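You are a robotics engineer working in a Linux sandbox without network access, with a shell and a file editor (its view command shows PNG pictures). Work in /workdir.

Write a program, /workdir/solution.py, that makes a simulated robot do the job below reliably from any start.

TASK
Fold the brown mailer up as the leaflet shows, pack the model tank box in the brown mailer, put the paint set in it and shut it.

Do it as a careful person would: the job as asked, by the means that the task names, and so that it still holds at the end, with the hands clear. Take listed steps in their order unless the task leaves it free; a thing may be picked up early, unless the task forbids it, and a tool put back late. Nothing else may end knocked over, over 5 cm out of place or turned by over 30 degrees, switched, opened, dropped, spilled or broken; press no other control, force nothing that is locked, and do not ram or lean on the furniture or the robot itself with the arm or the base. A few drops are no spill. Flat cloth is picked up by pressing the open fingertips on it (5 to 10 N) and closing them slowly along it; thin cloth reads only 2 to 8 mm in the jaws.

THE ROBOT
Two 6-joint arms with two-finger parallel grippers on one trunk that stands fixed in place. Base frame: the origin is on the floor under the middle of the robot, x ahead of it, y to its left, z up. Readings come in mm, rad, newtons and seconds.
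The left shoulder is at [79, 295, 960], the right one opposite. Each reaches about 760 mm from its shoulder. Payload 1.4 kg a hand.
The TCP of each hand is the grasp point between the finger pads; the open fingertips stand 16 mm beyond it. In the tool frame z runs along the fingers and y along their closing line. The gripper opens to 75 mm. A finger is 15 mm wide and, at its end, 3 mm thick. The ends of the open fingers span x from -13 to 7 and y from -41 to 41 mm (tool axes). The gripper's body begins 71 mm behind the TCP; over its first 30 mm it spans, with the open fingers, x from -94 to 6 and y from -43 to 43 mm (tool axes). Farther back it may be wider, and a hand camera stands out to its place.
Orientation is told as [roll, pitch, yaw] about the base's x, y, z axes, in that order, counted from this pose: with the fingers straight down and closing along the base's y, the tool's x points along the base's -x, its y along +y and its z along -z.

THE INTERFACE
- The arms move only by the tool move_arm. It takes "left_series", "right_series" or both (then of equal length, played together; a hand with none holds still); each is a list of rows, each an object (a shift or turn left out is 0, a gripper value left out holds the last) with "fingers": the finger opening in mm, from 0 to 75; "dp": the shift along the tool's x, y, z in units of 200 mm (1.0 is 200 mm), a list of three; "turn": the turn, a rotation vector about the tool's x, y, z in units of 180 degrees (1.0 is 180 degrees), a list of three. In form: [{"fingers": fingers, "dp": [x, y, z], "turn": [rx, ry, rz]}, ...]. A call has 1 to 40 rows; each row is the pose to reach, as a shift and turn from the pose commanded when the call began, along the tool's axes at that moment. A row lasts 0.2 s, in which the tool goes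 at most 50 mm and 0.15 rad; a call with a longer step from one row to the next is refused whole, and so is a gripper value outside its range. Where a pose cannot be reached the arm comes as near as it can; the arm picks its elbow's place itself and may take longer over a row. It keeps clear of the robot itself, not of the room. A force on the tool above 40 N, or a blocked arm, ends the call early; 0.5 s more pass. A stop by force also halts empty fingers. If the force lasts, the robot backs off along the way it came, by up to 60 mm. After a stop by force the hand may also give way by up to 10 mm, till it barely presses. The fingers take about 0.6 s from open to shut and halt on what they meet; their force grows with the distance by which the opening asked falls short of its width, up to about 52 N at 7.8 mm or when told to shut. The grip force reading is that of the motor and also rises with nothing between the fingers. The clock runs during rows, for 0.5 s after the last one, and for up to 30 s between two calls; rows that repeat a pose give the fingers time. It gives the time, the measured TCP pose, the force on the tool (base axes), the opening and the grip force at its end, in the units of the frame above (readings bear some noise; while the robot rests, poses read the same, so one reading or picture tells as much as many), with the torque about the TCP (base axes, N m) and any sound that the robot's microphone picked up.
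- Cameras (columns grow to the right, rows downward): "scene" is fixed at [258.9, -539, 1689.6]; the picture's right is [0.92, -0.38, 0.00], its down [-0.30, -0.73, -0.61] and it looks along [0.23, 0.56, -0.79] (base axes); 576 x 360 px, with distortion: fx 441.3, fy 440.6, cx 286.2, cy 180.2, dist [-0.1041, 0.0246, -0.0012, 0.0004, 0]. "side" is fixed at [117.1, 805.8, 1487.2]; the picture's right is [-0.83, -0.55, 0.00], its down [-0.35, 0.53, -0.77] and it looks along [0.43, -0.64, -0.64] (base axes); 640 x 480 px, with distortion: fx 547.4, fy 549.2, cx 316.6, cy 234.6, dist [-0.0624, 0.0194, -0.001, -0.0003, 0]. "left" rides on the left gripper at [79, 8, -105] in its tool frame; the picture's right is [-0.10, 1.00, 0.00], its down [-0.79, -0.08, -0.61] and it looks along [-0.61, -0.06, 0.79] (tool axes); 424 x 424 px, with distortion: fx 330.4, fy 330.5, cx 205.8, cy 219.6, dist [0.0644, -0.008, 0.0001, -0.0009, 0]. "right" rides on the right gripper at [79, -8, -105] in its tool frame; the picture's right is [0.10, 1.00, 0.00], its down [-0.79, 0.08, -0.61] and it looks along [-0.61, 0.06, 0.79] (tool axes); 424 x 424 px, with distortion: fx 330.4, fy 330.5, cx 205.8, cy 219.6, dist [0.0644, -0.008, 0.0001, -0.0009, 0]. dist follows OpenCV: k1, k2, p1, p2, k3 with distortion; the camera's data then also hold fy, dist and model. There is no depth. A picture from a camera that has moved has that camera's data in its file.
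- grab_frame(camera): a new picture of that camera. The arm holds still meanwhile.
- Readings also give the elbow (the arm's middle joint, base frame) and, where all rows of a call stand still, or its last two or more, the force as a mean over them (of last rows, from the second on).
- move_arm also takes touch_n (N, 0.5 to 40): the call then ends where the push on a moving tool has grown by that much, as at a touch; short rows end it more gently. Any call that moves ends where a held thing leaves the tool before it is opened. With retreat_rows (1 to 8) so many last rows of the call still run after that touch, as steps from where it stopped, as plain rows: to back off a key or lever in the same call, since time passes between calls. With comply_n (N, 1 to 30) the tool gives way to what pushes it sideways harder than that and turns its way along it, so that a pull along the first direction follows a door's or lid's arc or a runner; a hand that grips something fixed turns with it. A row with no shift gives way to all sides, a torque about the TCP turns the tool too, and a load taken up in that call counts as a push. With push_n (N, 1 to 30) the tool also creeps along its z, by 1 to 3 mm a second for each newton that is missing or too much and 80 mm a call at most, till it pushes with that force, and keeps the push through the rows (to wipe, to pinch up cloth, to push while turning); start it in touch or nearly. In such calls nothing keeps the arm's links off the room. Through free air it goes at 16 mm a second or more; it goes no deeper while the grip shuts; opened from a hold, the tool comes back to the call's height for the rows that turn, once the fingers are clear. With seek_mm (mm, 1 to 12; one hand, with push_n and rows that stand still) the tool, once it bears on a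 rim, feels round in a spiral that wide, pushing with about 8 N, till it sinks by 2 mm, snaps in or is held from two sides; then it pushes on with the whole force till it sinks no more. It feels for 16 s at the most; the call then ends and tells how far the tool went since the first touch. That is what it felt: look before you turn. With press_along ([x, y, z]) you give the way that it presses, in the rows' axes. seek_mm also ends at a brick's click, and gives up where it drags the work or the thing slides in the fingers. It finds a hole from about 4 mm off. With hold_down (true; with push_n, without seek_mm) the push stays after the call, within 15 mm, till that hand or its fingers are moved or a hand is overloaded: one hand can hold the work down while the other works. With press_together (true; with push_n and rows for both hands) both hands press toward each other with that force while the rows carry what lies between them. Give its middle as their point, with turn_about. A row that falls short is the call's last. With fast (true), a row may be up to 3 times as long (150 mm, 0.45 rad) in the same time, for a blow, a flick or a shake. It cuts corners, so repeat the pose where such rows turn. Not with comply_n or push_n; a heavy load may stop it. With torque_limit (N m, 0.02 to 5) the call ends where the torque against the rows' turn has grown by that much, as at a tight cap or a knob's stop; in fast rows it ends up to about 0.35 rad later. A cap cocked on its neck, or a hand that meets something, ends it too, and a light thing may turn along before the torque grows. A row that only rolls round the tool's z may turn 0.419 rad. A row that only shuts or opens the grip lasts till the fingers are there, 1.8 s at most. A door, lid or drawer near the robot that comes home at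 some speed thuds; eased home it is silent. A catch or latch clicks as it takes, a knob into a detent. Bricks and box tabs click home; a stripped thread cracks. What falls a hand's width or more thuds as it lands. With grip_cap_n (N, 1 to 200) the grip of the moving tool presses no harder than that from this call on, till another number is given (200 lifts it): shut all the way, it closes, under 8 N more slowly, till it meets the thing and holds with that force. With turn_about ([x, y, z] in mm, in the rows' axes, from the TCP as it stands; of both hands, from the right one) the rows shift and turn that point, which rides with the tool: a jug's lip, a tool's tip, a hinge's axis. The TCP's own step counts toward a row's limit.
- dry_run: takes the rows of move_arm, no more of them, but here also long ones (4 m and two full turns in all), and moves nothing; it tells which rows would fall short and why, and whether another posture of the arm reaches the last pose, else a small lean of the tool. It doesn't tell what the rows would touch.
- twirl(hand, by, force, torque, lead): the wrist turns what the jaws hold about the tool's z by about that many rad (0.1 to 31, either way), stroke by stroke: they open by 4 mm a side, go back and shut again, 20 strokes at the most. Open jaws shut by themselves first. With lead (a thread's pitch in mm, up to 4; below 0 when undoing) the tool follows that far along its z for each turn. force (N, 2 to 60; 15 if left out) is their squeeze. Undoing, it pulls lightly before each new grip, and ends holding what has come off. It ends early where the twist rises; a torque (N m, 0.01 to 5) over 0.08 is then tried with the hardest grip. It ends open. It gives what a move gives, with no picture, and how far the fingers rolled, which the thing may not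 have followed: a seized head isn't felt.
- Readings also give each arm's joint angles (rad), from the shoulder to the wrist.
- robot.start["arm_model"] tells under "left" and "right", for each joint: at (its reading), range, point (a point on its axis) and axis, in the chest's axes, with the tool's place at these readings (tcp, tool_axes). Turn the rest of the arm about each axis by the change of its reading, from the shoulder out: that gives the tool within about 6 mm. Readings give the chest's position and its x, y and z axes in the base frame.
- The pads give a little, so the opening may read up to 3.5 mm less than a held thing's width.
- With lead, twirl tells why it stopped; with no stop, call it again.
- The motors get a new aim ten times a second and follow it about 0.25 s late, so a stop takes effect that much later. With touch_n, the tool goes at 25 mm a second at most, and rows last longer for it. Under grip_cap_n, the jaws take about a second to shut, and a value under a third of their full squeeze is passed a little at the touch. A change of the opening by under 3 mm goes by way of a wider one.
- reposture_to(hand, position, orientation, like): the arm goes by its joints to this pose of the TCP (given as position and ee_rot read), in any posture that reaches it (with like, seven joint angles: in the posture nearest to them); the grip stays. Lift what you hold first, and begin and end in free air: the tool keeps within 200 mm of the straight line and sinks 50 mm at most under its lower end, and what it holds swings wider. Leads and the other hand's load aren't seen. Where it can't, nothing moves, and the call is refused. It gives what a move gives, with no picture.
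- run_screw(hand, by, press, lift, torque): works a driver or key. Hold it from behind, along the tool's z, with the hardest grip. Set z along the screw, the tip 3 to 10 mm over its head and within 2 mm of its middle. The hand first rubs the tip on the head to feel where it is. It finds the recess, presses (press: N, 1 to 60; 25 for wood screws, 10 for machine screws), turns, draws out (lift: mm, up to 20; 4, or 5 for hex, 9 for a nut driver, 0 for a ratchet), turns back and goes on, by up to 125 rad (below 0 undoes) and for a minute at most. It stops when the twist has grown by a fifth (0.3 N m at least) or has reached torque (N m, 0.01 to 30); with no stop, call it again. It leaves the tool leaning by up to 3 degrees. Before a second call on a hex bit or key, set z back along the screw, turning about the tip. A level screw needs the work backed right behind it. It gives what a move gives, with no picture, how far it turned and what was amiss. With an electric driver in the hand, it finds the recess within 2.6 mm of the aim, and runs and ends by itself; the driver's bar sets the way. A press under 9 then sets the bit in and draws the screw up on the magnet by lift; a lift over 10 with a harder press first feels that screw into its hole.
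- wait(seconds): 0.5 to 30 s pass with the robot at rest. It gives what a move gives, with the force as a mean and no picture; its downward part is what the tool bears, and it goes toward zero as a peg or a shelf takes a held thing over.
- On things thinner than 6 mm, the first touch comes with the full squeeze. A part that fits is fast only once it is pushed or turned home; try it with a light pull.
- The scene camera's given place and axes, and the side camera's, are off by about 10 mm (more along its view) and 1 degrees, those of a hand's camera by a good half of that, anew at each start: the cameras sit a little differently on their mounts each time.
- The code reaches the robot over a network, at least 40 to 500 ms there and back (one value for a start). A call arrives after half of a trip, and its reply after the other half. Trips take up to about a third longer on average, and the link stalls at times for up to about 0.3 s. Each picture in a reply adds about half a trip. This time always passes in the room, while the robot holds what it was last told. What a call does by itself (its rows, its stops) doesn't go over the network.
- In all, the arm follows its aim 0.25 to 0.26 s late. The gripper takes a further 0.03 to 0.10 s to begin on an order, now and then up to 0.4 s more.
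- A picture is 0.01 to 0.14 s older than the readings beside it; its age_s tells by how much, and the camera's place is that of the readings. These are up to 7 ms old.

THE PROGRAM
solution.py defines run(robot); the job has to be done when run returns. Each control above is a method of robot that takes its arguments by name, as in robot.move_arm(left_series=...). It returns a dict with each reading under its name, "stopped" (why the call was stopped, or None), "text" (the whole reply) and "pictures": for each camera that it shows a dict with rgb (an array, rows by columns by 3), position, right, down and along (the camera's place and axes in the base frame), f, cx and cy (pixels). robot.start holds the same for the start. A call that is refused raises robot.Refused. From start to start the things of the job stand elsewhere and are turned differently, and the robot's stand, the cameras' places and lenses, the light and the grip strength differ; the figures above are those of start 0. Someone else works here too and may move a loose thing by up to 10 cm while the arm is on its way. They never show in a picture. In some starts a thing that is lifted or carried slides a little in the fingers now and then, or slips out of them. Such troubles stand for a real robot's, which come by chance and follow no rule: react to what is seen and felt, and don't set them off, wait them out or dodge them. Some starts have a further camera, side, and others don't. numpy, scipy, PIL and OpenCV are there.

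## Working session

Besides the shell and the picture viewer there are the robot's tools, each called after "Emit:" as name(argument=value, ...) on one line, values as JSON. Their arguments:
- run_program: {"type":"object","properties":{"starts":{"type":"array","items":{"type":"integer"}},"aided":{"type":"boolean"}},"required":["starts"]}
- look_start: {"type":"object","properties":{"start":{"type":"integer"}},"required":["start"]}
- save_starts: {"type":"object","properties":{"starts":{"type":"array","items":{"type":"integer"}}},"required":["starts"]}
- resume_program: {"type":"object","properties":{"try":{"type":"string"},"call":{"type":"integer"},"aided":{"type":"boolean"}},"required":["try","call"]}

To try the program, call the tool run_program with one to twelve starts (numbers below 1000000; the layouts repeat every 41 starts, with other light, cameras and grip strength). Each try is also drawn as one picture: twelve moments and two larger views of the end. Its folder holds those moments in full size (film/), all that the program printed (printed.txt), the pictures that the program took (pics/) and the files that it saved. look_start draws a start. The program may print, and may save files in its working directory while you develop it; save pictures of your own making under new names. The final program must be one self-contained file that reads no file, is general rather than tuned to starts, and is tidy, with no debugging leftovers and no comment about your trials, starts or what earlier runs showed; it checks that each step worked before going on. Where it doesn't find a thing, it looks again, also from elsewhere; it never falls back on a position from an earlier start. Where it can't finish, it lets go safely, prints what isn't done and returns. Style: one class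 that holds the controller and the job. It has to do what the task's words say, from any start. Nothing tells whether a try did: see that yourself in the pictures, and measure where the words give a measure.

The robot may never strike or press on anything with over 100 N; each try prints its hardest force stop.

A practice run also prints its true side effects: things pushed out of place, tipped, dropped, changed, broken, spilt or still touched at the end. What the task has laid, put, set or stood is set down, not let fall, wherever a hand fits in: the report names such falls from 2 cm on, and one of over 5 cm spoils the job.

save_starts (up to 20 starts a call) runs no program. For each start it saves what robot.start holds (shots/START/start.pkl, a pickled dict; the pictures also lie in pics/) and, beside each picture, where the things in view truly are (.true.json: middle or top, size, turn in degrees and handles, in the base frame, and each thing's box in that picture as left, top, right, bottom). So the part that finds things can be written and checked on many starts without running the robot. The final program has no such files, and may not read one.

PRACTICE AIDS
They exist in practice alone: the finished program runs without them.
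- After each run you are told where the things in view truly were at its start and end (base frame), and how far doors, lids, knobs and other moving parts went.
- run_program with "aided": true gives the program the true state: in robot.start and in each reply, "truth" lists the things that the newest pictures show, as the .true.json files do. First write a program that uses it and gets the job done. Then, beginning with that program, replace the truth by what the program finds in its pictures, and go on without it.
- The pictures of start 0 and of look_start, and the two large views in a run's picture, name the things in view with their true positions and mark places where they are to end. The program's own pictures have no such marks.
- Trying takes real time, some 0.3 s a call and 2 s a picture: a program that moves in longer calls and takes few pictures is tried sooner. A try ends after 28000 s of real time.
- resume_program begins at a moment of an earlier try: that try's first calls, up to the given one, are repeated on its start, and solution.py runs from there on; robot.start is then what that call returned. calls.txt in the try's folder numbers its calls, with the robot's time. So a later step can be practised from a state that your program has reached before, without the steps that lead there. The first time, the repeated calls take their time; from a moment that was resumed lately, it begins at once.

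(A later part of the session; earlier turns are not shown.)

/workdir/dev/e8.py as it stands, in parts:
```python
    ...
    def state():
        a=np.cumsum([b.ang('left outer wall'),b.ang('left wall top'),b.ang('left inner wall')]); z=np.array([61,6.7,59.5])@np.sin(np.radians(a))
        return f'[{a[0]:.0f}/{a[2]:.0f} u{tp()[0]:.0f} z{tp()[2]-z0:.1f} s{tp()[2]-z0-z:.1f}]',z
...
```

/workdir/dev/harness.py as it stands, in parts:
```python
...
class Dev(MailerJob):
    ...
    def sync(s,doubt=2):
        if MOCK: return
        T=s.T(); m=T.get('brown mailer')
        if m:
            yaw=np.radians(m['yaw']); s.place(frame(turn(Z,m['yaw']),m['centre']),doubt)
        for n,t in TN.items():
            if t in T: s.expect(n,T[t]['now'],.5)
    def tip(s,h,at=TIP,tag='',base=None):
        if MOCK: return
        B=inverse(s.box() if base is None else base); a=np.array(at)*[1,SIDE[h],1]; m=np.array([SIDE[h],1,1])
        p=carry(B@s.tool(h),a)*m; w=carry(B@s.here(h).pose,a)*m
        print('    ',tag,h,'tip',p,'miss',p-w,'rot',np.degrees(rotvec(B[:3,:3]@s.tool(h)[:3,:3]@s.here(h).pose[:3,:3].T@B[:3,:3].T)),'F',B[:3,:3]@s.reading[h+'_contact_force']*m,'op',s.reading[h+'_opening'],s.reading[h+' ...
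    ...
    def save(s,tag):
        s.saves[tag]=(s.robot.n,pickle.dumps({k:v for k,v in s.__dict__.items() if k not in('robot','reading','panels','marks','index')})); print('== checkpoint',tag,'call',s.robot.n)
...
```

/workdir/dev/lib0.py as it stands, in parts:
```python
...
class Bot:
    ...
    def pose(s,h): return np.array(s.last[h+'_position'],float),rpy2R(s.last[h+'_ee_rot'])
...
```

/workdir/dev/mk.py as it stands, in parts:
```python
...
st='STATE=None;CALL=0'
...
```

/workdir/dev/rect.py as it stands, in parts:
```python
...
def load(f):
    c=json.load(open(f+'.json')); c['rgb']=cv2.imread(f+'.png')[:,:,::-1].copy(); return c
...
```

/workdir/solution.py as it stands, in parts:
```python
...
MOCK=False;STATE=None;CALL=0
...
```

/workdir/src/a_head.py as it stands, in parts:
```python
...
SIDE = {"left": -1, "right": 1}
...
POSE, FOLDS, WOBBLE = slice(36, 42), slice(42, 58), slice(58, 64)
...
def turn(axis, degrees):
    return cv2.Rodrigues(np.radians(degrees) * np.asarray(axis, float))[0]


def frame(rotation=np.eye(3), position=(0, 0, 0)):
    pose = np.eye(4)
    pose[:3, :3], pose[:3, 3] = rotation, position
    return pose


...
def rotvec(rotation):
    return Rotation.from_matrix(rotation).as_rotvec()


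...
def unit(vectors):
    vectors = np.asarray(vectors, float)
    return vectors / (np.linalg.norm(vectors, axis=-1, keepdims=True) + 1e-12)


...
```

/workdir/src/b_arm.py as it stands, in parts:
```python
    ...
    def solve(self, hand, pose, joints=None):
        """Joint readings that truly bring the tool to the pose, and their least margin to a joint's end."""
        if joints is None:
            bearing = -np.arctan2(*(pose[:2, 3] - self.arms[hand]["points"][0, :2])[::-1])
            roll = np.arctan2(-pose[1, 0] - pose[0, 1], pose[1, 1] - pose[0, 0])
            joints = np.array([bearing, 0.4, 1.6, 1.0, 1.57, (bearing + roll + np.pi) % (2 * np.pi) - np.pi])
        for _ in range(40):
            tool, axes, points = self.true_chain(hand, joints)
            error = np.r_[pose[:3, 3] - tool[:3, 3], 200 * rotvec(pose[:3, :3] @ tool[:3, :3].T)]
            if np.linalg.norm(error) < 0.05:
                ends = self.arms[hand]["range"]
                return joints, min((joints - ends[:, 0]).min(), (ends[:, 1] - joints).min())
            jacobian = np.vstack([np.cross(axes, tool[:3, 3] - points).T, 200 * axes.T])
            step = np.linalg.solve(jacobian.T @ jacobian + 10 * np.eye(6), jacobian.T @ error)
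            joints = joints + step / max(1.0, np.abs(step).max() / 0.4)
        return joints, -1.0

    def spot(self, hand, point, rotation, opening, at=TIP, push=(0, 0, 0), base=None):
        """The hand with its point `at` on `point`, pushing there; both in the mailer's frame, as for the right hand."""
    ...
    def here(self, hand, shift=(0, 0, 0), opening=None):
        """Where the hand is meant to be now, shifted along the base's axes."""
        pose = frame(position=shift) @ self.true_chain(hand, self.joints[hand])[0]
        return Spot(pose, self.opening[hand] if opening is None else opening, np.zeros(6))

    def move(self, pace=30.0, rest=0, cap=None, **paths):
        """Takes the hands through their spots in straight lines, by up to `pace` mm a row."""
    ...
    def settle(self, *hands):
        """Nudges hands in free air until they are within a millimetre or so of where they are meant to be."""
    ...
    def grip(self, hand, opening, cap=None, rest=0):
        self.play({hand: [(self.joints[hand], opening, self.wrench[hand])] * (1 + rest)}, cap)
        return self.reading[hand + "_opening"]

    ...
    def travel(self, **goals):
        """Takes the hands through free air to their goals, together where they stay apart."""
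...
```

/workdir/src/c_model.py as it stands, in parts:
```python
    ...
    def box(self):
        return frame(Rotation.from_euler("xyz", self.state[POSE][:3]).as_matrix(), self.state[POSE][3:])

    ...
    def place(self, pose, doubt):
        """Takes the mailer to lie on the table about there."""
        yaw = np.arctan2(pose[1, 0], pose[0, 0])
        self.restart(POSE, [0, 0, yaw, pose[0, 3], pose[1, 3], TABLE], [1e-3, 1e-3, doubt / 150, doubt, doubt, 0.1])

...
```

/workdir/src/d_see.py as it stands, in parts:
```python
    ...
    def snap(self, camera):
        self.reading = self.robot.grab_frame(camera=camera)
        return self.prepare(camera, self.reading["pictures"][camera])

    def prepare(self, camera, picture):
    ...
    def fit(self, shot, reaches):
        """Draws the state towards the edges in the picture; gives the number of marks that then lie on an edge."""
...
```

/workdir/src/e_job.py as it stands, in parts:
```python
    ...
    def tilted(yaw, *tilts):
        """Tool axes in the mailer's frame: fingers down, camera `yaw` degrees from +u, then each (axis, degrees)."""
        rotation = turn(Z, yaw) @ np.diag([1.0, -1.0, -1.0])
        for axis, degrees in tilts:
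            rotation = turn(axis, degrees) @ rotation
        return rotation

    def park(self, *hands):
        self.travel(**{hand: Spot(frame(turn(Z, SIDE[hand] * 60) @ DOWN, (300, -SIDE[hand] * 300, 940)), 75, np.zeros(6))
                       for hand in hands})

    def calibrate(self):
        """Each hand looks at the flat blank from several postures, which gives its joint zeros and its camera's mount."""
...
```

```bash
cd /workdir; cat src/c_model.py src/d_see.py src/e_job.py src/z_tail.py
```

```text
    # ------------------------------------------------------------------ the mailer's model

    @staticmethod
    def cut_panels():
        def panel(name, parent, pivot, across, outline):
            outline = np.array(outline, float)
            normals = unit((np.roll(outline, -1, 0) - outline) @ [[0, -1], [1, 0]])
            return Panel(name, parent, np.r_[pivot, CARD / 2], np.array([across[1], -across[0], 0.0]), outline, normals,
                         (normals * outline).sum(1))

        panels = [panel("base", None, (0, 0), (0, 0), BASE)] + [panel(*row) for row in PANELS[:4]]
        middle = [p.name for p in panels]
        for hand, side in SIDE.items():
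            for name, parent, pivot, across, outline in PANELS[4:]:
                flip = np.array([side, 1])
                panels.append(panel(f"{hand} {name}", parent if parent in middle else f"{hand} {parent}",
                                    flip * pivot, flip * across, (flip * outline)[::side]))
        return panels

    def box(self):
        return frame(Rotation.from_euler("xyz", self.state[POSE][:3]).as_matrix(), self.state[POSE][3:])

    def fold(self, name):
        return np.degrees(self.state[FOLDS][self.index[name] - 1])

    def panel_poses(self):
        """For each panel, the pose that takes the flat blank's coordinates to the base frame."""
        poses = [self.box()]
        for panel, angle in zip(self.panels[1:], self.state[FOLDS]):
            rotation = cv2.Rodrigues(panel.axis * angle)[0]
            poses.append(poses[self.index[panel.parent]] @ frame(rotation, panel.pivot - rotation @ panel.pivot))
        return np.array(poses)

    def restart(self, where, values, deviations):
        """Sets part of the state anew, unrelated to all that is known."""
        where = np.arange(len(self.state))[where]
        self.state[where] = values
        self.spread[where, :] = self.spread[:, where] = 0
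        self.spread[where, where] = np.square(deviations)

    def expect(self, name, degrees, doubt):
        self.restart(FOLDS.start + self.index[name] - 1, np.radians(degrees), np.radians(doubt))

    def place(self, pose, doubt):
        """Takes the mailer to lie on the table about there."""
        yaw = np.arctan2(pose[1, 0], pose[0, 0])
        self.restart(POSE, [0, 0, yaw, pose[0, 3], pose[1, 3], TABLE], [1e-3, 1e-3, doubt / 150, doubt, doubt, 0.1])

    def edge_marks(self):
        """Points along the cut edges and the creases: panel, place, direction out of the panel, whether a crease."""
        marks = []
        for k, panel in enumerate(self.panels[1:], 1):
            corners = panel.outline
            for n, (first, second) in enumerate(zip(corners, np.roll(corners, -1, 0))):
                count = max(1, int(np.linalg.norm(second - first) / 5))
                for part in (np.arange(count) + 0.5) / count:
                    point, crease = first + part * (second - first), n == len(corners) - 1
                    beyond = point + 2.5 * panel.normals[n]
                    joined = any((p.normals @ beyond < p.limits).all() for p in self.panels)
                    notch = np.hypot(point[0], point[1] + 112) < 13
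                    slot = abs(abs(point[0]) - 88) < 3 and abs(point[1]) < 14 or abs(point[0]) > 215 and abs(point[1]) < 12
                    rim = crease and panel.name.endswith(("top", "inner"))
                    if (crease or not joined) and not (notch or slot or rim):
                        marks.append((k, *point, *panel.normals[n], crease))
        marks = np.array(marks)
        flat = np.zeros((len(marks), 1))
        owners = marks[:, 0].astype(int)
        moved = np.eye(len(self.panels), dtype=bool)
        for k, panel in enumerate(self.panels[1:], 1):
            moved[k] |= moved[self.index[panel.parent]]
        return {"panel": owners, "point": np.c_[marks[:, 1:3], flat + CARD / 2], "out": np.c_[marks[:, 3:5], flat],
                "crease": marks[:, 5] > 0, "moved": moved[owners, 1:]}

    # ------------------------------------------------------------------ seeing

    def snap(self, camera):
        self.reading = self.robot.grab_frame(camera=camera)
        return self.prepare(camera, self.reading["pictures"][camera])

    def prepare(self, camera, picture):
        axes = Rotation.from_matrix(np.array([picture[key] for key in ("right", "down", "along")]).T).as_matrix()
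        shot = {"camera": camera, "pose": frame(axes, picture["position"]), "rgb": picture["rgb"],
                "focal": np.array([picture["f"], picture.get("fy", picture["f"])]),
                "centre": np.array([picture["cx"], picture["cy"]]), "dist": np.array(picture.get("dist", np.zeros(5)))}
        if camera in HANDS:
            shot.update(joints=self.read_joints(camera), opening=self.opening[camera],
                        pose=inverse(self.read_pose(camera)) @ shot["pose"])
        colour = gaussian_filter(picture["rgb"].astype(np.float32), (0.7, 0.7, 0))
        red, green, blue = colour.transpose(2, 0, 1)
        shot.update(red=red, brown=red - blue, card=(red - blue > 0.28 * red) & (green > 0.6 * red) & (red > 45))
        return shot

    def camera_pose(self, shot):
        """The camera's true pose, and how each of its unknowns would move it (turn, shift at the origin)."""
        camera, twists = shot["camera"], np.zeros((len(self.state), 6))
        pose = shot["pose"]
        if camera in HANDS:
            tool, axes, points = self.true_chain(camera, shot["joints"])
            twists[ZERO[camera]] = np.c_[axes, np.cross(points, axes)]
            pose = tool @ pose
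        for where in (MOUNT[camera], WOBBLE):
            pose = pose @ screw(self.state[where])
            axes = pose[:3, :3].T
            twists[where] = np.block([[axes, np.cross(pose[:3, 3], axes)], [np.zeros((3, 3)), axes]])
        return pose, twists

    @staticmethod
    def project(shot, pose, points):
        local = carry(inverse(pose), points)
        x, y = (local[..., k] / np.maximum(local[..., 2], 1.0) for k in (0, 1))
        k1, k2, p1, p2, _ = shot["dist"]
        r2 = np.minimum(x * x + y * y, 1.5)
        radial = 1 + k1 * r2 + k2 * r2 * r2
        return np.stack([x * radial + 2 * p1 * x * y + p2 * (r2 + 2 * x * x),
                         y * radial + 2 * p2 * x * y + p1 * (r2 + 2 * y * y)], -1) * shot["focal"] + shot["centre"]

    @staticmethod
    def sample(image, pixels):
        return map_coordinates(image, [pixels[..., 1], pixels[..., 0]], order=1, mode="nearest")

    def learn_fingertips(self, shot):
        """Finds the two open fingertips in a hand's picture, which tells where its camera sits."""
        where, level = MOUNT[shot["camera"]], np.median(shot["red"][shot["card"]]) if shot["card"].any() else 150
        tips = np.array([(6.0, side * (shot["opening"] / 2 + 1.4), 14.0) for side in (-1, 1)])

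        def pixels(mount):
            return self.project(shot, shot["pose"] @ screw(mount), tips)

        for k, guess in enumerate(pixels(self.state[where])):
            left, top = np.maximum(guess.astype(int) - (35, 40), 0)
            window = cv2.resize(shot["red"][top:top + 90, left:left + 70], None, fx=4, fy=4, interpolation=cv2.INTER_CUBIC)
            finger = np.percentile(window[-60:], 10)
            dark = cv2.morphologyEx((window < (finger + level) / 2).astype(np.uint8), cv2.MORPH_OPEN, np.ones((7, 7)))
            labels = cv2.connectedComponents(dark)[1]
            rows, columns = np.nonzero((labels == np.bincount(labels[-1], dark[-1]).argmax()) & (dark > 0))
            if len(rows) < 2000 or rows.min() < 8 or np.ptp(columns[rows < rows.min() + 28]) > 50:
                continue
            seen = np.array([columns[rows < rows.min() + 8].mean() - 1.5, rows.min() - 2]) / 4 + (left, top)
            now = pixels(self.state[where])[k]
            slope = np.zeros((2, len(self.state)))
            slope[:, where] = np.array([(pixels(self.state[where] + d)[k] - now) / 1e-4 for d in 1e-4 * np.eye(6)]).T
            doubt = slope @ self.spread @ slope.T + 0.7 ** 2 * np.eye(2)
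            if (seen - now) @ np.linalg.solve(doubt, seen - now) < 20:
                gain = self.spread @ slope.T @ np.linalg.inv(doubt)
                self.state += gain @ (seen - now)
                self.spread -= gain @ slope @ self.spread

    def place_marks(self, eye, chosen=slice(None)):
        """The marks in the base frame, on the face that is turned to the eye, with their directions out and along."""
        poses = self.panel_poses()[self.marks["panel"][chosen]]
        points = np.einsum("nij,nj->ni", poses[:, :3, :3], self.marks["point"][chosen]) + poses[:, :3, 3]
        out, face = np.einsum("nij,nj->ni", poses[:, :3, :3], self.marks["out"][chosen]), poses[:, :3, 2]
        face = face * np.sign(((eye - points) * face).sum(1))[:, None]
        return points + face * CARD / 2, out, face

    def hidden(self, eye, points):
        """Which points some panel hides from the eye."""
        hidden = np.zeros(len(points), bool)
        for panel, pose in zip(self.panels, self.panel_poses()):
            start, ends = carry(inverse(pose), eye), carry(inverse(pose), points)
            part = (CARD / 2 - start[2]) / (ends[:, 2] - start[2] + 1e-9)
            hits = start[:2] + part[:, None] * (ends[:, :2] - start[:2])
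            hidden |= (part > 0) & (part < 1) & ((hits @ panel.normals.T - panel.limits).max(1) < 0)
        return hidden

    def find_edges(self, shot, reach):
        """Looks across each mark in view for its edge; gives the marks, the edges' pixels and their normals."""
        pose = self.camera_pose(shot)[0]
        points, out, face = self.place_marks(pose[:3, 3])
        pixels = self.project(shot, pose, points)
        normals = unit((self.project(shot, pose, points + np.cross(face, out)) - pixels) @ [[0, -1], [1, 0]])
        normals *= np.sign(((self.project(shot, pose, points + out) - pixels) * normals).sum(1))[:, None]
        size = np.array(shot["red"].shape[::-1])
        seen = ((points - pose[:3, 3]) @ pose[:3, 2] > 30) & (np.abs(pixels - size / 2) < size / 2 - 3).all(1)
        chosen = np.nonzero(seen & ~self.hidden(pose[:3, 3], points))[0]
        steps = np.arange(-reach - 8, reach + 8.01, 0.5)
        lines = pixels[chosen, None] + normals[chosen, None] * steps[:, None]
        inside = (np.abs(lines - size / 2) < size / 2 - 3).all(-1)
        brown, red = self.sample(shot["brown"], lines), self.sample(shot["red"], lines)
        level = np.median(shot["brown"][shot["card"]]) if shot["card"].any() else 50.0
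        score = -2 * gaussian_filter1d(brown, 1.5, order=1, axis=1) / level
        score *= (np.roll(brown, 8, 1) > 0.6 * level) & (np.roll(brown, -12, 1) < 0.5 * level) & (np.roll(red, -14, 1) > 75)
        valley = 150 * gaussian_filter1d(np.log(red + 1), 4, order=2, axis=1) * (brown.min(1) > 0.55 * level)[:, None]
        score = np.where(self.marks["crease"][chosen, None], valley * (reach <= 8), score)
        score *= (np.abs(steps) <= reach) & np.roll(inside, -14, 1) & np.roll(inside, 8, 1)
        best = (score * (1 - 0.3 * np.abs(steps) / reach)).argmax(1).clip(1, len(steps) - 2)
        before, peak, after = (score[np.arange(len(best)), best + k] for k in (-1, 0, 1))
        offsets = steps[best] + 0.5 * np.clip(0.5 * (before - after) / (before - 2 * peak + after - 1e-9), -0.5, 0.5)
        found = (peak > 0.08) & (np.abs(offsets) < reach - 0.3)
        chosen = chosen[found]
        return chosen, pixels[chosen] + normals[chosen] * offsets[found, None], normals[chosen]

    def edge_errors(self, shot, chosen, edges, normals):
        """How far the marks lie from their edges (pixels), and how that changes with the state."""
        pose, twists = self.camera_pose(shot)
        points = self.place_marks(pose[:3, 3], chosen)[0]
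        pixels = self.project(shot, pose, points)
        slopes = np.stack([((self.project(shot, pose, points + 0.01 * axis) - pixels) * normals).sum(1) / 0.01
                           for axis in np.eye(3)], 1)
        poses = self.panel_poses()
        axes = np.array([poses[0][:3, 0], poses[0][:3, 1], Z])
        twists = -twists
        twists[POSE] = np.block([[axes, np.cross(poses[0][:3, 3], axes)], [np.zeros((3, 3)), np.eye(3)]])
        for k, (panel, link) in enumerate(zip(self.panels[1:], poses[1:]), FOLDS.start):
            axis = link[:3, :3] @ panel.axis
            twists[k] = np.r_[axis, np.cross(carry(link, panel.pivot), axis)]
        jacobian = np.c_[np.cross(points, slopes), slopes] @ twists.T
        jacobian[:, FOLDS] *= self.marks["moved"][chosen]
        return ((pixels - edges) * normals).sum(1), jacobian

    def fit(self, shot, reaches):
        """Draws the state towards the edges in the picture; gives the number of marks that then lie on an edge."""
        self.restart(WOBBLE, 0, [0.004] * 3 + [0.9] * 3)
        prior, knowledge = self.state.copy(), np.linalg.inv(self.spread)
        for reach in reaches:
            edges, scale = self.find_edges(shot, reach), max(0.8, reach / 4)
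            for _ in range(3):
                errors, jacobian = self.edge_errors(shot, *edges)
                weights = 1 / (scale ** 2 + errors ** 2)
                curvature = knowledge + jacobian.T @ (jacobian * weights[:, None])
                self.state -= np.linalg.solve(curvature, jacobian.T @ (errors * weights) + knowledge @ (self.state - prior))
        self.spread = np.linalg.inv(curvature)
        return int((np.abs(errors) < 1.2).sum())

    # ------------------------------------------------------------------ the job

    @staticmethod
    def tilted(yaw, *tilts):
        """Tool axes in the mailer's frame: fingers down, camera `yaw` degrees from +u, then each (axis, degrees)."""
        rotation = turn(Z, yaw) @ np.diag([1.0, -1.0, -1.0])
        for axis, degrees in tilts:
            rotation = turn(axis, degrees) @ rotation
        return rotation

    def park(self, *hands):
        self.travel(**{hand: Spot(frame(turn(Z, SIDE[hand] * 60) @ DOWN, (300, -SIDE[hand] * 300, 940)), 75, np.zeros(6))
                       for hand in hands})

    def calibrate(self):
        """Each hand looks at the flat blank from several postures, which gives its joint zeros and its camera's mount."""
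        base = frame(turn(Z, -90), self.box()[:3, 3])
        views = [((110, 0, 120), 0, 10, 15), ((95, -10, 90), -80, 15, 15), ((110, 20, 80), 0, 35, -25),
                 ((110, 0, 90), -45, 5, 35), ((100, 30, 110), 30, 30, 25)]
        for n, (point, yaw, out, back) in enumerate(views):
            self.travel(**{hand: self.spot(hand, point, self.tilted(yaw, (V, out), (U, back)), 75, base=base)
                           for hand in HANDS})
            for hand in HANDS:
                shot = self.snap(hand)
                self.learn_fingertips(shot)
                self.fit(shot, (45, 35, 25, 15, 8, 5, 3, 3) if n < 2 else (20, 12, 6, 3, 3))


def run(robot):
    MailerJob(robot).run()
```

```bash
cd /workdir; cat dev/mk.py dev/harness.py dev/mock.py dev/s1.py
```

```text
"mk.py script [run tag] -> solution.py"
import sys,glob,pickle,zlib,base64
src=''.join(open(f).read() for f in sorted(glob.glob('/workdir/src/[a-y]_*.py')))
if sys.argv[1]=='final': open('/workdir/solution.py','w').write(src+open('/workdir/src/z_tail.py').read()); sys.exit()
st='STATE=None;CALL=0'
if len(sys.argv)>2:
    d=glob.glob(f'/workdir/runs/{sys.argv[2]}*')[0]; n,b=pickle.load(open(d+'/saves.pkl','rb'))[sys.argv[3]]; st=f"STATE={base64.b64encode(zlib.compress(b))!r};CALL={n}"; print('resume',d,n)
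open('/workdir/solution.py','w').write(src+'\nMOCK=False;'+st+'\n'+open('/workdir/dev/harness.py').read()+open(f'/workdir/dev/{sys.argv[1]}.py').read())

import pickle,base64,zlib,time,traceback,sys
np.set_printoptions(precision=1,suppress=True,linewidth=220)
TN={'front':'front wall','back':'back wall','lid':'lid','tuck':'tuck flap'}
for _h in HANDS: TN.update({f'{_h} {a}':f'{_h} {b}' for a,b in(('front ear','front ear'),('back ear','back ear'),('outer','outer wall'),('top','wall top'),('inner','inner wall'),('wing','lid wing'))})
def short(n): return ''.join(w[0] for w in n.split()) if ' ' in n else n
class Spy:
    def __init__(s,robot,n=0): s.r=robot; s.n=n; s.start=robot.start; s.Refused=robot.Refused; s.truth=robot.start.get('truth',[])
    def __getattr__(s,k):
        def f(**kw):
            r=getattr(s.r,k)(**kw); s.n+=1; s.truth=r.get('truth',s.truth)
            for l in r['text'].split('\n'):
                if k!='grab_frame' and k!='dry_run' and (not l.startswith(('left_','right_','chest','clock','stopped: no','stopped: None')) and 'joints allow' not in l and l.strip()): print('  TXT',s.n,l[:300])
            return r
        return f
class Dev(MailerJob):
    log=[]; saves={}
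    def T(s): return {t['name'].replace('brown mailer ',''):t for t in s.robot.truth}
    def peek(s,cam='side'):
        if MOCK: return
        s.snap(cam)
    def st(s,tag='',cam=None):
        if MOCK: return
        if cam: s.peek(cam)
        T=s.T(); m=T.get('brown mailer')
        print(f"[{s.robot.n} t{s.reading['clock']:.0f}]",tag,(m['centre'],m['yaw'],m['tilt']) if m else None,' '.join(f"{short(n)}={T[t]['now']:.1f}" for n,t in TN.items() if t in T and abs(T[t]['now'])>.7))
    def sync(s,doubt=2):
        if MOCK: return
        T=s.T(); m=T.get('brown mailer')
        if m:
            yaw=np.radians(m['yaw']); s.place(frame(turn(Z,m['yaw']),m['centre']),doubt)
        for n,t in TN.items():
            if t in T: s.expect(n,T[t]['now'],.5)
    def tip(s,h,at=TIP,tag='',base=None):
        if MOCK: return
        B=inverse(s.box() if base is None else base); a=np.array(at)*[1,SIDE[h],1]; m=np.array([SIDE[h],1,1])
        p=carry(B@s.tool(h),a)*m; w=carry(B@s.here(h).pose,a)*m
        print('    ',tag,h,'tip',p,'miss',p-w,'rot',np.degrees(rotvec(B[:3,:3]@s.tool(h)[:3,:3]@s.here(h).pose[:3,:3].T@B[:3,:3].T)),'F',B[:3,:3]@s.reading[h+'_contact_force']*m,'op',s.reading[h+'_opening'],s.reading[h+'_grip_force'])
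    def snap(s,camera):
        shot=MailerJob.snap(s,camera); r=s.reading
        s.log.append(dict(n=s.robot.n,camera=camera,reading={k:v for k,v in r.items() if k not in('text',)},state=s.state.copy(),spread=s.spread.copy(),opening=dict(s.opening),joints=dict(s.joints),where=[f.name for f in traceback.extract_stack()[-5:-1]]))
        return shot
    def save(s,tag):
        s.saves[tag]=(s.robot.n,pickle.dumps({k:v for k,v in s.__dict__.items() if k not in('robot','reading','panels','marks','index')})); print('== checkpoint',tag,'call',s.robot.n)
def run(robot):
    d=Dev(Spy(robot)); t=time.time()
    if STATE: d.__dict__.update(pickle.loads(zlib.decompress(base64.b64decode(STATE)))); d.robot.n=CALL
    try: script(d)
    except Trouble as e: print('TROUBLE',e); print(''.join(traceback.format_tb(e.__traceback__)[1:4])); d.st('at trouble')
    finally:
        if not MOCK: pickle.dump(d.saves,open('saves.pkl','wb')); pickle.dump((d.log,robot.start.get('arm_model')),open('log.pkl','wb')); print('real s',round(time.time()-t))
"offline dry run of solution.py with perfect arms: prints margins per call"
import sys,pickle,numpy as np,traceback
G={}; exec(compile(open('/workdir/solution.py').read().replace('MOCK=False','MOCK=True'),'solution.py','exec'),G); globals().update({k:v for k,v in G.items() if not k.startswith('__')})
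class Rb:
    class Refused(Exception): pass
    start=pickle.load(open('/workdir/shots/6/start.pkl','rb'))
def play(s,tracks,cap=None):
    N=len(next(iter(tracks.values()))); best={}; rep=[]
    for k in range(N):
        for h,t in tracks.items(): s.joints[h],s.opening[h],s.wrench[h]=t[k]
        for h in tracks:
            q=s.joints[h]; b=s.balls(h,q,s.opening[h]); g=s.gaps(h,q,s.opening[h]); e=s.arms[h]['range']; m=np.degrees(np.minimum(q-e[:,0],e[:,1]-q)); cg=s.card_gaps(b); nf=len(s.hull(h,0))-27
            B=best.setdefault(h,dict(j=np.full(6,999.),g=np.full(4,999.),c=np.full(17,999.),cb=np.full(17,999.),t=999))
            B['j']=np.minimum(B['j'],m); B['g']=np.minimum(B['g'],g); B['c']=np.minimum(B['c'],cg); B['cb']=np.minimum(B['cb'],s.card_gaps(b[nf:])); B['t']=min(B['t'],(b[nf:,2]-b[nf:,3]).min()-750)
    f=[x for x in traceback.extract_stack() if x.filename=='solution.py' and x.name not in('move','travel','grip','run','park')][-1]
    for h,B in best.items():
        j=B['j'].argmin(); nm=lambda c,t:','.join(f"{short(s.panels[i].name)}:{c[i]:.0f}" for i in np.argsort(c)[:4] if c[i]<t)
        print(f"{f.name}:{f.lineno} {h[0]} n{N} J{JOINTS[j]+1}:{B['j'][j]:.0f}",f"room{B['g'][2]:.0f}"*int(B['g'][2]<40),f"ARM{B['g'][3]:.0f}"*int(B['g'][3]<40),f"bodytable{B['t']:.0f}"*int(B['t']<25),'fing',nm(B['c'],6),'| BODY '+nm(B['cb'],14) if B['cb'].min()<14 else '')
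    s.reading=dict(s.reading); s.rows=getattr(s,'rows',0)+N+4
    for h in HANDS: s.reading[h+'_opening']=max(3,s.opening[h])
Dev.play=play; Dev.settle=lambda s,*h:None; Dev.read_joints=lambda s,h:s.joints[h] if hasattr(s,'joints') and h in s.joints else MailerJob.read_joints(s,h)
Dev.snap=lambda s,c:None; Dev.fit=lambda s,*a,**k:200; Dev.learn_fingertips=lambda s,*a:None; Dev.look=lambda s,*a,**k:True
if __name__=='__main__': G['run'](Rb())
def script(d):
    if MOCK: d.place(frame(turn(Z,-83),(359,-21,750)),20)
    d.sync(20); d.calibrate()
    print(np.degrees(d.state[:12]),d.state[15:18],d.state[21:24],d.state[POSE][3:],np.degrees(d.state[38]))
    d.save('cal')
```

```bash
cd /workdir; python3 -c "
import pickle,numpy as np
np.set_printoptions(precision=2,suppress=True,linewidth=200)
s=pickle.load(open('shots/6/start.pkl','rb'))
for h in ('left','right'):
    m=s['arm_model'][h]
    for k in m: print(h,k,np.array(m[k]).tolist())
"; ls shots/6 shots/6/pics; cat shots/6/pics/*side.true.json | head -c 3000
```

```text
left at [0.5229, 0.23894, 0.0, 1.62682, 1.27095, 1.56451, 0.52046]
left range [[-2.58309, 3.01942], [-1.53589, 2.05949], [0.0, 0.0], [0.03491, 3.05433], [-1.53589, 1.53589], [0.03491, 3.10669], [-2.05949, 2.05949]]
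left point [[60.0, 300.0, -40.9], [77.3, 290.0, 0.0], [77.3, 290.0, 0.0], [131.4, 258.8, 256.5], [349.6, 133.0, 242.7], [384.2, 113.1, 168.9], [350.0, 132.6, 133.4]]
left axis [[0.0, 0.0, -1.0], [0.4995, 0.8663, 0.0], [0.0, 0.0, 0.0], [0.4995, 0.8663, 0.0], [0.4995, 0.8663, 0.0], [0.8663, -0.4994, 0.0049], [-0.0011, 0.0078, 1.0]]
left slides [False, False, False, False, False, False, False]
left tcp [306.1, 131.6, 2.4]
left tool_axes [[-1.0, 0.0025, -0.0011], [0.0025, 1.0, -0.0078], [0.0011, -0.0078, -1.0]]
right at [0.58661, 0.35011, 0.0, 1.48318, 1.30778, 1.56312, 0.58503]
right range [[-2.58309, 3.01942], [-1.53589, 2.05949], [0.0, 0.0], [0.03491, 3.05433], [-1.53589, 1.53589], [0.03491, 3.10669], [-2.05949, 2.05949]]
right point [[60.0, -300.0, -40.9], [76.6, -288.9, 0.0], [76.6, -288.9, 0.0], [152.1, -238.8, 248.0], [362.1, -99.2, 242.3], [395.0, -77.3, 168.4], [362.0, -98.9, 133.0]]
right axis [[0.0, 0.0, 1.0], [-0.5536, 0.8328, 0.0], [0.0, 0.0, 0.0], [-0.5536, 0.8328, 0.0], [-0.5536, 0.8328, 0.0], [-0.8328, -0.5536, -0.0005], [-0.0038, 0.0067, -1.0]]
right slides [False, False, False, False, False, False, False]
right tcp [317.5, -98.1, 2.2]
right tool_axes [[-1.0, -0.0017, 0.0038], [-0.0017, 1.0, 0.0067], [-0.0038, 0.0067, -1.0]]
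shots/6:
pics
start.pkl

shots/6/pics:
000_left.json
000_left.png
000_left.true.json
000_right.json
000_right.png
000_right.true.json
000_scene.json
000_scene.png
000_scene.true.json
000_side.json
000_side.png
000_side.true.json
{"time_s": 0.0, "things": [{"name": "brown mailer", "centre": [359.0, -21.0, 751.0], "size": [176.0, 103.0, 3.0], "yaw": -83.0, "tilt": 0, "foot_top_z": [750.0, 753.0], "box": [258, 304, 340, 402]}, {"name": "model tank box", "centre": [369.0, 354.0, 760.0], "size": [125.0, 54.0, 21.0], "yaw": -59.0, "tilt": 0, "foot_top_z": [750.0, 771.0], "box": [327, 177, 368, 224]}, {"name": "brown mailer inside", "top": [363.0, -20.0, 753.0], "size": [132.0, 76.0], "yaw": -83.0}, {"name": "paint set", "centre": [631.0, -86.0, 758.0], "size": [100.0, 44.0, 17.0], "yaw": -169.0, "tilt": 0, "foot_top_z": [750.0, 767.0], "box": [460, 386, 551, 427]}, {"name": "brown mailer left wall top", "centre": [342.0, 131.0, 751.0], "moves": "turns", "axis": [0.99, 0.11, 0.0], "pivot": [343.0, 127.0, 751.0], "now": -0.0, "shut_open": [90.0, 0.0], "box": [285, 276, 338, 278]}, {"name": "brown mailer right front ear", "centre": [292.0, -137.0, 751.0], "handles": [[297.0, -153.0, 751.0]], "moves": "turns", "axis": [-0.99, -0.11, 0.0], "pivot": [287.0, -115.0, 751.0], "now": -0.0, "shut_open": [90.0, 0.0], "box": [212, 397, 257, 431]}, {"name": "brown mailer left inner wall", "centre": [338.0, 164.0, 751.0], "handles": [[336.0, 186.0, 751.0]], "moves": "turns", "axis": [0.99, 0.11, 0.0], "pivot": [342.0, 134.0, 751.0], "now": -0.0, "shut_open": [90.0, 0.0], "box": [300, 252, 338, 276]}, {"name": "brown mailer left outer wall", "centre": [346.0, 97.0, 751.0], "moves": "turns", "axis": [0.99, 0.11, 0.0], "pivot": [349.0, 67.0, 751.0], "now": 0.0, "shut_open": [90.0, 0.0], "box":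 [272, 278, 340, 305]}, {"name": "brown mailer right outer wall", "centre": [373.0, -139.0, 751.0], "moves": "turns", "axis": [-0.99, -0.11, 0.0], "pivot": [369.0, -109.0, 751.0], "now": 0.0, "shut_open": [90.0, 0.0], "box": [251, 400, 339, 447]}, {"name": "brown mailer left front ear", "centre": [267.0, 77.0, 751.0], "handles": [[269.0, 94.0, 751.0]], "moves": "turns", "axis": [0.99, 0.11, 0.0], "pivot": [268.0, 54.0, 751.0], "now": -0.0, "shut_open": [90.0, 0.0], "box": [234, 285, 273, 305]}, {"name": "brown mailer front wall", "centre": [278.0, -30.0, 751.0], "moves": "turns", "axis": [-0.11, 0.99, 0.0], "pivot": [308.0, -27.0, 751.0], "now": 0.0, "shut_open": [90.0, 0.0], "box": [212, 304, 273, 399]}, {"name": "brown mailer right wall top", "centre": [377.0, -173.0, 751.0], "moves": "turns", "axis": [-0.99, -0.11, 0.0], "pivot": [376.0, -169.0, 751.0], "now": -0.0, "shut_open": [90.0, 0.0], "box": [254, 443, 336, 450]}, {"name": "brown mailer right inner wall", "centre": [381.0, -206.0, 751.0], "handles": [[383.0, -228.0, 751.0]], "moves": "turns", "axis": [-0.99, -0.11, 0.0], "pivot": [377.0, -176.0, 751.0], "now": -0.0, "shut_open": [90.0, 0.0], "box": [251, 447, 335, 487]}, {"name": "brown mailer left back ear", "centre": [427.0, 95.0, 751.0], "handles": [[422.0, 111.0, 751.0]], "moves": "turns", "axis": [0.99, 0.11, 0.0], "pivot": [432.0, 73.0, 751.0], "now": 0.0, "shut_open": [90.0, 0.0], "box": [
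```

View /workdir/start0/pics/000_side.png

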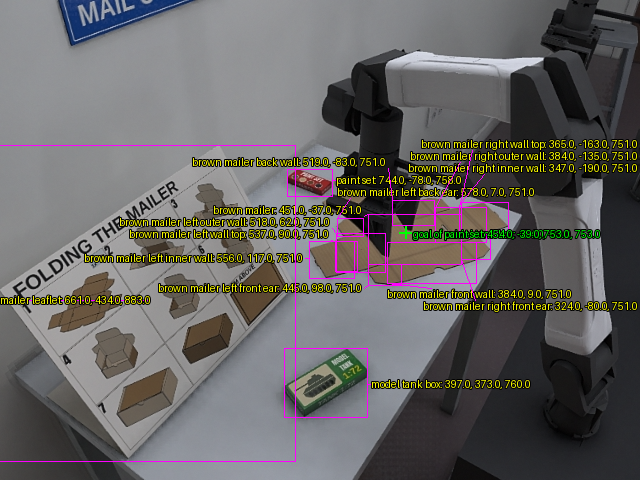

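```bash
cd /workdir; python3 - <<'E'
import re
p='src/b_arm.py'; s=open(p).read()
s=s.replace("""            bearing = -np.arctan2(*(pose[:2, 3] - self.arms[hand]["points"][0, :2])[::-1])
            roll = np.arctan2(-pose[1, 0] - pose[0, 1], pose[1, 1] - pose[0, 0])
""","""            bearing = SIDE[hand] * np.arctan2(*(pose[:2, 3] - self.arms[hand]["points"][0, :2])[::-1])
            roll = SIDE[hand] * np.arctan2(pose[1, 0] + pose[0, 1], pose[1, 1] - pose[0, 0])
""")
open(p,'w').write(s)
E
python3 dev/mk.py s1; time python3 dev/mock.py
```

```text
calibrate:612 l n14 J5:18    fing  
calibrate:612 r n14 J5:16    fing  
calibrate:612 l n12 J5:53    fing  
calibrate:612 r n12 J4:54    fing  
calibrate:612 l n14 J5:24    fing  
calibrate:612 r n14 J5:21    fing  
calibrate:612 l n10 J5:30    fing  
calibrate:612 r n10 J5:27    fing  
calibrate:612 l n14 J7:30    fing  
calibrate:612 r n14 J7:24    fing  
[0. 0. 0. 0. 0. 0. 0. 0. 0. 0. 0. 0.] [0. 0. 0.] [0. 0. 0.] [359. -21. 750.] -83.0
== checkpoint cal call 0
real	0m2.988s
user	0m3.088s
sys	0m0.092s
```

```bash
cd /workdir; cat > dev/s1.py <<'E'
def drag(d,target):
    now=d.box(); c=now[:3,3]
    dy=np.degrees(rotvec(target[:3,:3]@now[:3,:3].T))[2]
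    h='left' if c[1]+target[1,3]>0 else 'right'
    way=(d.arms[h]['points'][0]-(c+target[:3,3])/2)*SIDE[h]
    b=np.degrees(np.arctan2(way[1],way[0]))-dy/2
    R=d.tilted(0,(V,25)); at=(5,0,14.5); F=(0,0,-14)
    B0=frame(turn(Z,b),c); B1=frame(turn(Z,b+dy),target[:3,3])
    d.travel(**{h:d.spot(h,(0,0,25),R,75,at,base=B0)}); d.settle(h); d.tip(h,at,'above',B0)
    d.move(pace=8,**{h:d.spot(h,(0,0,3),R,75,at,F,base=B0)}); d.tip(h,at,'press',B0)
    way=unit(B1[:3,3]-c)*4
    d.move(pace=15,rest=1,**{h:d.spot(h,(0,0,3),R,75,at,F,base=B1)}); d.tip(h,at,'dragged',B1)
    d.move(pace=8,**{h:d.spot(h,(0,0,30),R,75,at,base=B1)}); d.place(target,10)
    return h
def lookflat(d,h):
    d.travel(**{h:d.spot(h,(70,0,110),d.tilted(0,(V,10),(U,15)),75)})
    n=d.fit(d.snap(h),(40,25,15,8,5,3,3)); print('fit',n,d.state[POSE][3:],np.degrees(d.state[38]))
def script(d):
    if MOCK: d.place(frame(turn(Z,-83),(359,-21,750)),20)
    d.sync(20); d.calibrate()
    print(np.degrees(d.state[:12]),d.state[15:18],d.state[21:24],d.state[POSE][3:],np.degrees(d.state[38]))
    d.park('left','right')
    h=drag(d,frame(turn(Z,-90),(400,0,750))); lookflat(d,h); d.st('dragged','side')
    d.save('cal')
    h='right'
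    if d.joints['left'][0]!=0: d.park('left')
    R=d.tilted(0,(V,35),(U,3)); at=(5,-37.5,14.5); p=np.array([40,-43,3.])
    d.travel(**{h:d.spot(h,p+[0,0,20],R,75,at)}); d.settle(h); d.tip(h,at,'above'); d.snap(h)
    d.move(pace=8,**{h:d.spot(h,p,R,75,at,push=(0,0,-14))}); d.tip(h,at,'press'); d.snap(h)
    g=d.grip(h,0,cap=8); d.tip(h,at,'shut'); d.st('shut',h)
    if MOCK: g=69
    at=(5,-g/2,14.5)
    for a in (10,25,40):
        d.move(**{h:d.spot(h,p,d.tilted(0,(V,35),(U,-a)),0,at,push=(0,0,-12))}); d.tip(h,at,f'roll{a}'); d.st('roll',h)
    d.st('','side')
    d.grip(h,75); d.move(pace=12,**{h:d.here(h,(0,0,50))}); d.st('free',h)
    d.save('f1')
E
python3 dev/mk.py s1; time python3 dev/mock.py | tail -22
```

```text
calibrate:612 l n14 J7:30    fing  
calibrate:612 r n14 J7:24    fing  
[0. 0. 0. 0. 0. 0. 0. 0. 0. 0. 0. 0.] [0. 0. 0.] [0. 0. 0.] [359. -21. 750.] -83.0
script:692 l n11 J5:22    fing  
script:692 r n11 J5:22    fing  
drag:679 r n10 J5:28    fing  
drag:680 r n3 J4:61    fing base:-1 
drag:682 r n5 J4:64    fing base:-1,back:-1 
drag:683 r n4 J5:70    fing base:5,back:5 
lookflat:686 r n9 J5:51    fing  
fit 200 [400.   0. 750.] -90.0
== checkpoint cal call 0
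script:696 l n2 J5:22    fing  
script:698 r n7 J4:45    fing  
script:699 r n3 J4:44    fing base:-1,front:5 
script:700 r n1 J4:44    fing front:-3 
script:704 r n2 J4:51    fing front:0 
script:704 r n3 J6:46    fing  
script:704 r n3 J5:24    fing  
script:706 r n1 J5:24    fing base:-2 
script:706 r n5 J5:16    fing base:6 
== checkpoint f1 call 0
real	0m3.802s
user	0m3.839s
sys	0m0.100s
```

Emit:
run_program(starts=[6], aided=true)

```text
start 6: the program crashed; ended at 4 s after 2 calls; force stops 0; side effects: none; picture: runs/020_start6/film.png
truly, at the start (base frame, mm): brown mailer middle [359.0, -21.0, 751.0], turned -83.0 degrees; model tank box middle [369.0, 354.0, 760.0], turned -59.0 degrees; brown mailer inside top [363.0, -20.0, 753.0], turned -83.0 degrees; paint set middle [631.0, -86.0, 758.0], turned -169.0 degrees; brown mailer left wall top middle [342.0, 131.0, 751.0], turned to -0.0 degrees (shut 90.0, open 0.0); brown mailer right front ear middle [292.0, -137.0, 751.0], turned to -0.0 degrees (shut 90.0, open 0.0); brown mailer left inner wall middle [338.0, 164.0, 751.0], turned to -0.0 degrees (shut 90.0, open 0.0); brown mailer left outer wall middle [346.0, 97.0, 751.0], turned to 0.0 degrees (shut 90.0, open 0.0); brown mailer right outer wall middle [373.0, -139.0, 751.0], turned to 0.0 degrees (shut 90.0, open 0.0); brown mailer left front ear middle [267.0, 77.0, 751.0], turned to -0.0 degrees (shut 90.0, open 0.0); brown mailer front wall middle [278.0, -30.0, 751.0], turned to 0.0 degrees (shut 90.0, open 0.0); brown mailer right wall top middle [377.0, -173.0, 751.0], turned to -0.0 degrees (shut 90.0, open 0.0); brown mailer right inner wall middle [381.0, -206.0, 751.0], turned to -0.0 degrees (shut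 90.0, open 0.0); brown mailer left back ear middle [427.0, 95.0, 751.0], turned to 0.0 degrees (shut 90.0, open 0.0); brown mailer right back ear middle [452.0, -119.0, 751.0], turned to 0.0 degrees (shut 90.0, open 0.0); brown mailer back wall middle [441.0, -12.0, 751.0], turned to -0.0 degrees (shut 90.0, open 0.0)
truly, at the end (base frame, mm): brown mailer middle [359.0, -21.0, 751.0], turned -83.0 degrees; model tank box middle [369.0, 354.0, 760.0], turned -59.0 degrees; brown mailer inside top [363.0, -20.0, 753.0], turned -83.0 degrees; paint set middle [631.0, -86.0, 758.0], turned -169.0 degrees; brown mailer left outer wall middle [346.0, 97.0, 751.0], turned to 0.0 degrees (shut 90.0, open 0.0); brown mailer right outer wall middle [373.0, -139.0, 751.0], turned to 0.0 degrees (shut 90.0, open 0.0); brown mailer left wall top middle [342.0, 131.0, 751.0], turned to -0.0 degrees (shut 90.0, open 0.0); brown mailer right wall top middle [377.0, -173.0, 751.0], turned to -0.0 degrees (shut 90.0, open 0.0); brown mailer left back ear middle [427.0, 95.0, 751.0], turned to 0.0 degrees (shut 90.0, open 0.0); brown mailer right front ear middle [292.0, -137.0, 751.0], turned to -0.0 degrees (shut 90.0, open 0.0); brown mailer left inner wall middle [338.0, 164.0, 751.0], turned to -0.0 degrees (shut 90.0, open 0.0); brown mailer right inner wall middle [381.0, -206.0, 751.0], turned to -0.0 degrees (shut 90.0, open 0.0); brown mailer left front ear middle [267.0, 77.0, 751.0], turned to -0.0 degrees (shut 90.0, open 0.0); brown mailer right back ear middle [452.0, -119.0, 751.0], turned to 0.0 degrees (shut 90.0, open 0.0); brown mailer back wall middle [441.0, -12.0, 751.0], turned to -0.0 degrees (shut 90.0, open 0.0); brown mailer front wall middle [278.0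, -30.0, 751.0], turned to 0.0 degrees (shut 90.0, open 0.0)
truly, parts that move: brown mailer left wall top turns from 90 (shut) to 0 (open) degrees: -0 at the start, -0 to -0 on the way, -0 at the end; brown mailer right front ear turns from 90 (shut) to 0 (open) degrees: -0 at the start, -0 to -0 on the way, -0 at the end; brown mailer left inner wall turns from 90 (shut) to 0 (open) degrees: -0 at the start, -0 to -0 on the way, -0 at the end; brown mailer left outer wall turns from 90 (shut) to 0 (open) degrees: 0 at the start, 0 to 0 on the way, 0 at the end; brown mailer right outer wall turns from 90 (shut) to 0 (open) degrees: 0 at the start, 0 to 0 on the way, 0 at the end; brown mailer left front ear turns from 90 (shut) to 0 (open) degrees: -0 at the start, -0 to -0 on the way, -0 at the end; brown mailer front wall turns from 90 (shut) to 0 (open) degrees: 0 at the start, 0 to 0 on the way, 0 at the end; brown mailer right wall top turns from 90 (shut) to 0 (open) degrees: -0 at the start, -0 to -0 on the way, -0 at the end
real s 7
Traceback (most recent call last):
  File "solution.py", line 667, in run
    try: script(d)
         ~~~~~~^^^
  File "solution.py", line 690, in script
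    d.sync(20); d.calibrate()
                ~~~~~~~~~~~^^
  File "solution.py", line 615, in calibrate
    shot = self.snap(hand)
  File "solution.py", line 659, in snap
    shot=MailerJob.snap(s,camera); r=s.reading
  File "solution.py", line 445, in snap
    return self.prepare(camera, self.reading["pictures"][camera])
           ~~~~~~~~~~~~^^^^^^^^^^^^^^^^^^^^^^^^^^^^^^^^^^^^^^^^^^
  File "solution.py", line 453, in prepare
    shot.update(joints=self.read_joints(camera), opening=self.opening[camera],
                       ~~~~~~~~~~~~~~~~^^^^^^^^
  File "solution.py", line 126, in read_joints
    return np.array(self.reading[hand + "_joint angles"], float)[JOINTS]
                    ~~~~~~~~~~~~^^^^^^^^^^^^^^^^^^^^^^^^
KeyError: 'left_joint angles'
```

```bash
cd /workdir; cat runs/020_start6/calls.txt | cut -c1-300; grep -n "def pic\|grab_frame" -A6 dev/lib0.py dev/e10.py | head -60
```

```text
1 3.8 s move_arm
2 3.9 s grab_frame
dev/lib0.py:55:        T=s.truth(s.r.grab_frame(camera=cam) if cam else None)
dev/lib0.py-56-        m=T.get('brown mailer')
dev/lib0.py-57-        print(tag,'|',(m['centre'],m['yaw'],m['tilt']) if m else None,{''.join(w[0] for w in n.split()):t['now'] for n,t in T.items() if 'now' in t and abs(t['now'])>0.25})
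dev/lib0.py-58-        return T
dev/lib0.py-59-    def frame(s,T):
dev/lib0.py-60-        m=T['brown mailer']; s.Rm=Rot.from_euler('z',m['yaw'],degrees=True).as_matrix(); s.cm=np.array([*m['centre'][:2],750.])
dev/lib0.py-61-    def M(s,u,v,z): return s.cm+s.Rm@np.array([u,v,z],float)
--
dev/e10.py:22:            r=robot.grab_frame(camera=h); n+=1
dev/e10.py-23-            log.append(dict(h=h,q0=q0,qc=q,q=b.q(h),last={k:v for k,v in b.last.items() if k!='pictures'},pic=r['pictures'][h],truth=r['truth']))
dev/e10.py-24-        b.go(**{h:([280,sg*350,950],ori(),75)})
dev/e10.py-25-    pickle.dump((log,robot.start['arm_model'],robot.start['truth']),open('cal.pkl','wb')); print(time.time()-t0,b.last['clock'])
```

```bash
cd /workdir; python3 - <<'E'
p='src/d_see.py'; s=open(p).read()
s=s.replace("""        self.reading = self.robot.grab_frame(camera=camera)
        return self.prepare(camera, self.reading["pictures"][camera])
""","""        return self.prepare(camera, self.robot.grab_frame(camera=camera)["pictures"][camera])
""")
open(p,'w').write(s)
p='dev/harness.py'; s=open(p).read()
s=s.replace("reading={k:v for k,v in r.items() if k not in('text',)},","shot={k:v for k,v in shot.items() if k in('camera','pose','rgb','focal','centre','dist','joints','opening')},truth=s.robot.truth,")
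open(p,'w').write(s)
E
python3 dev/mk.py s1
```

```text
(no output)
```

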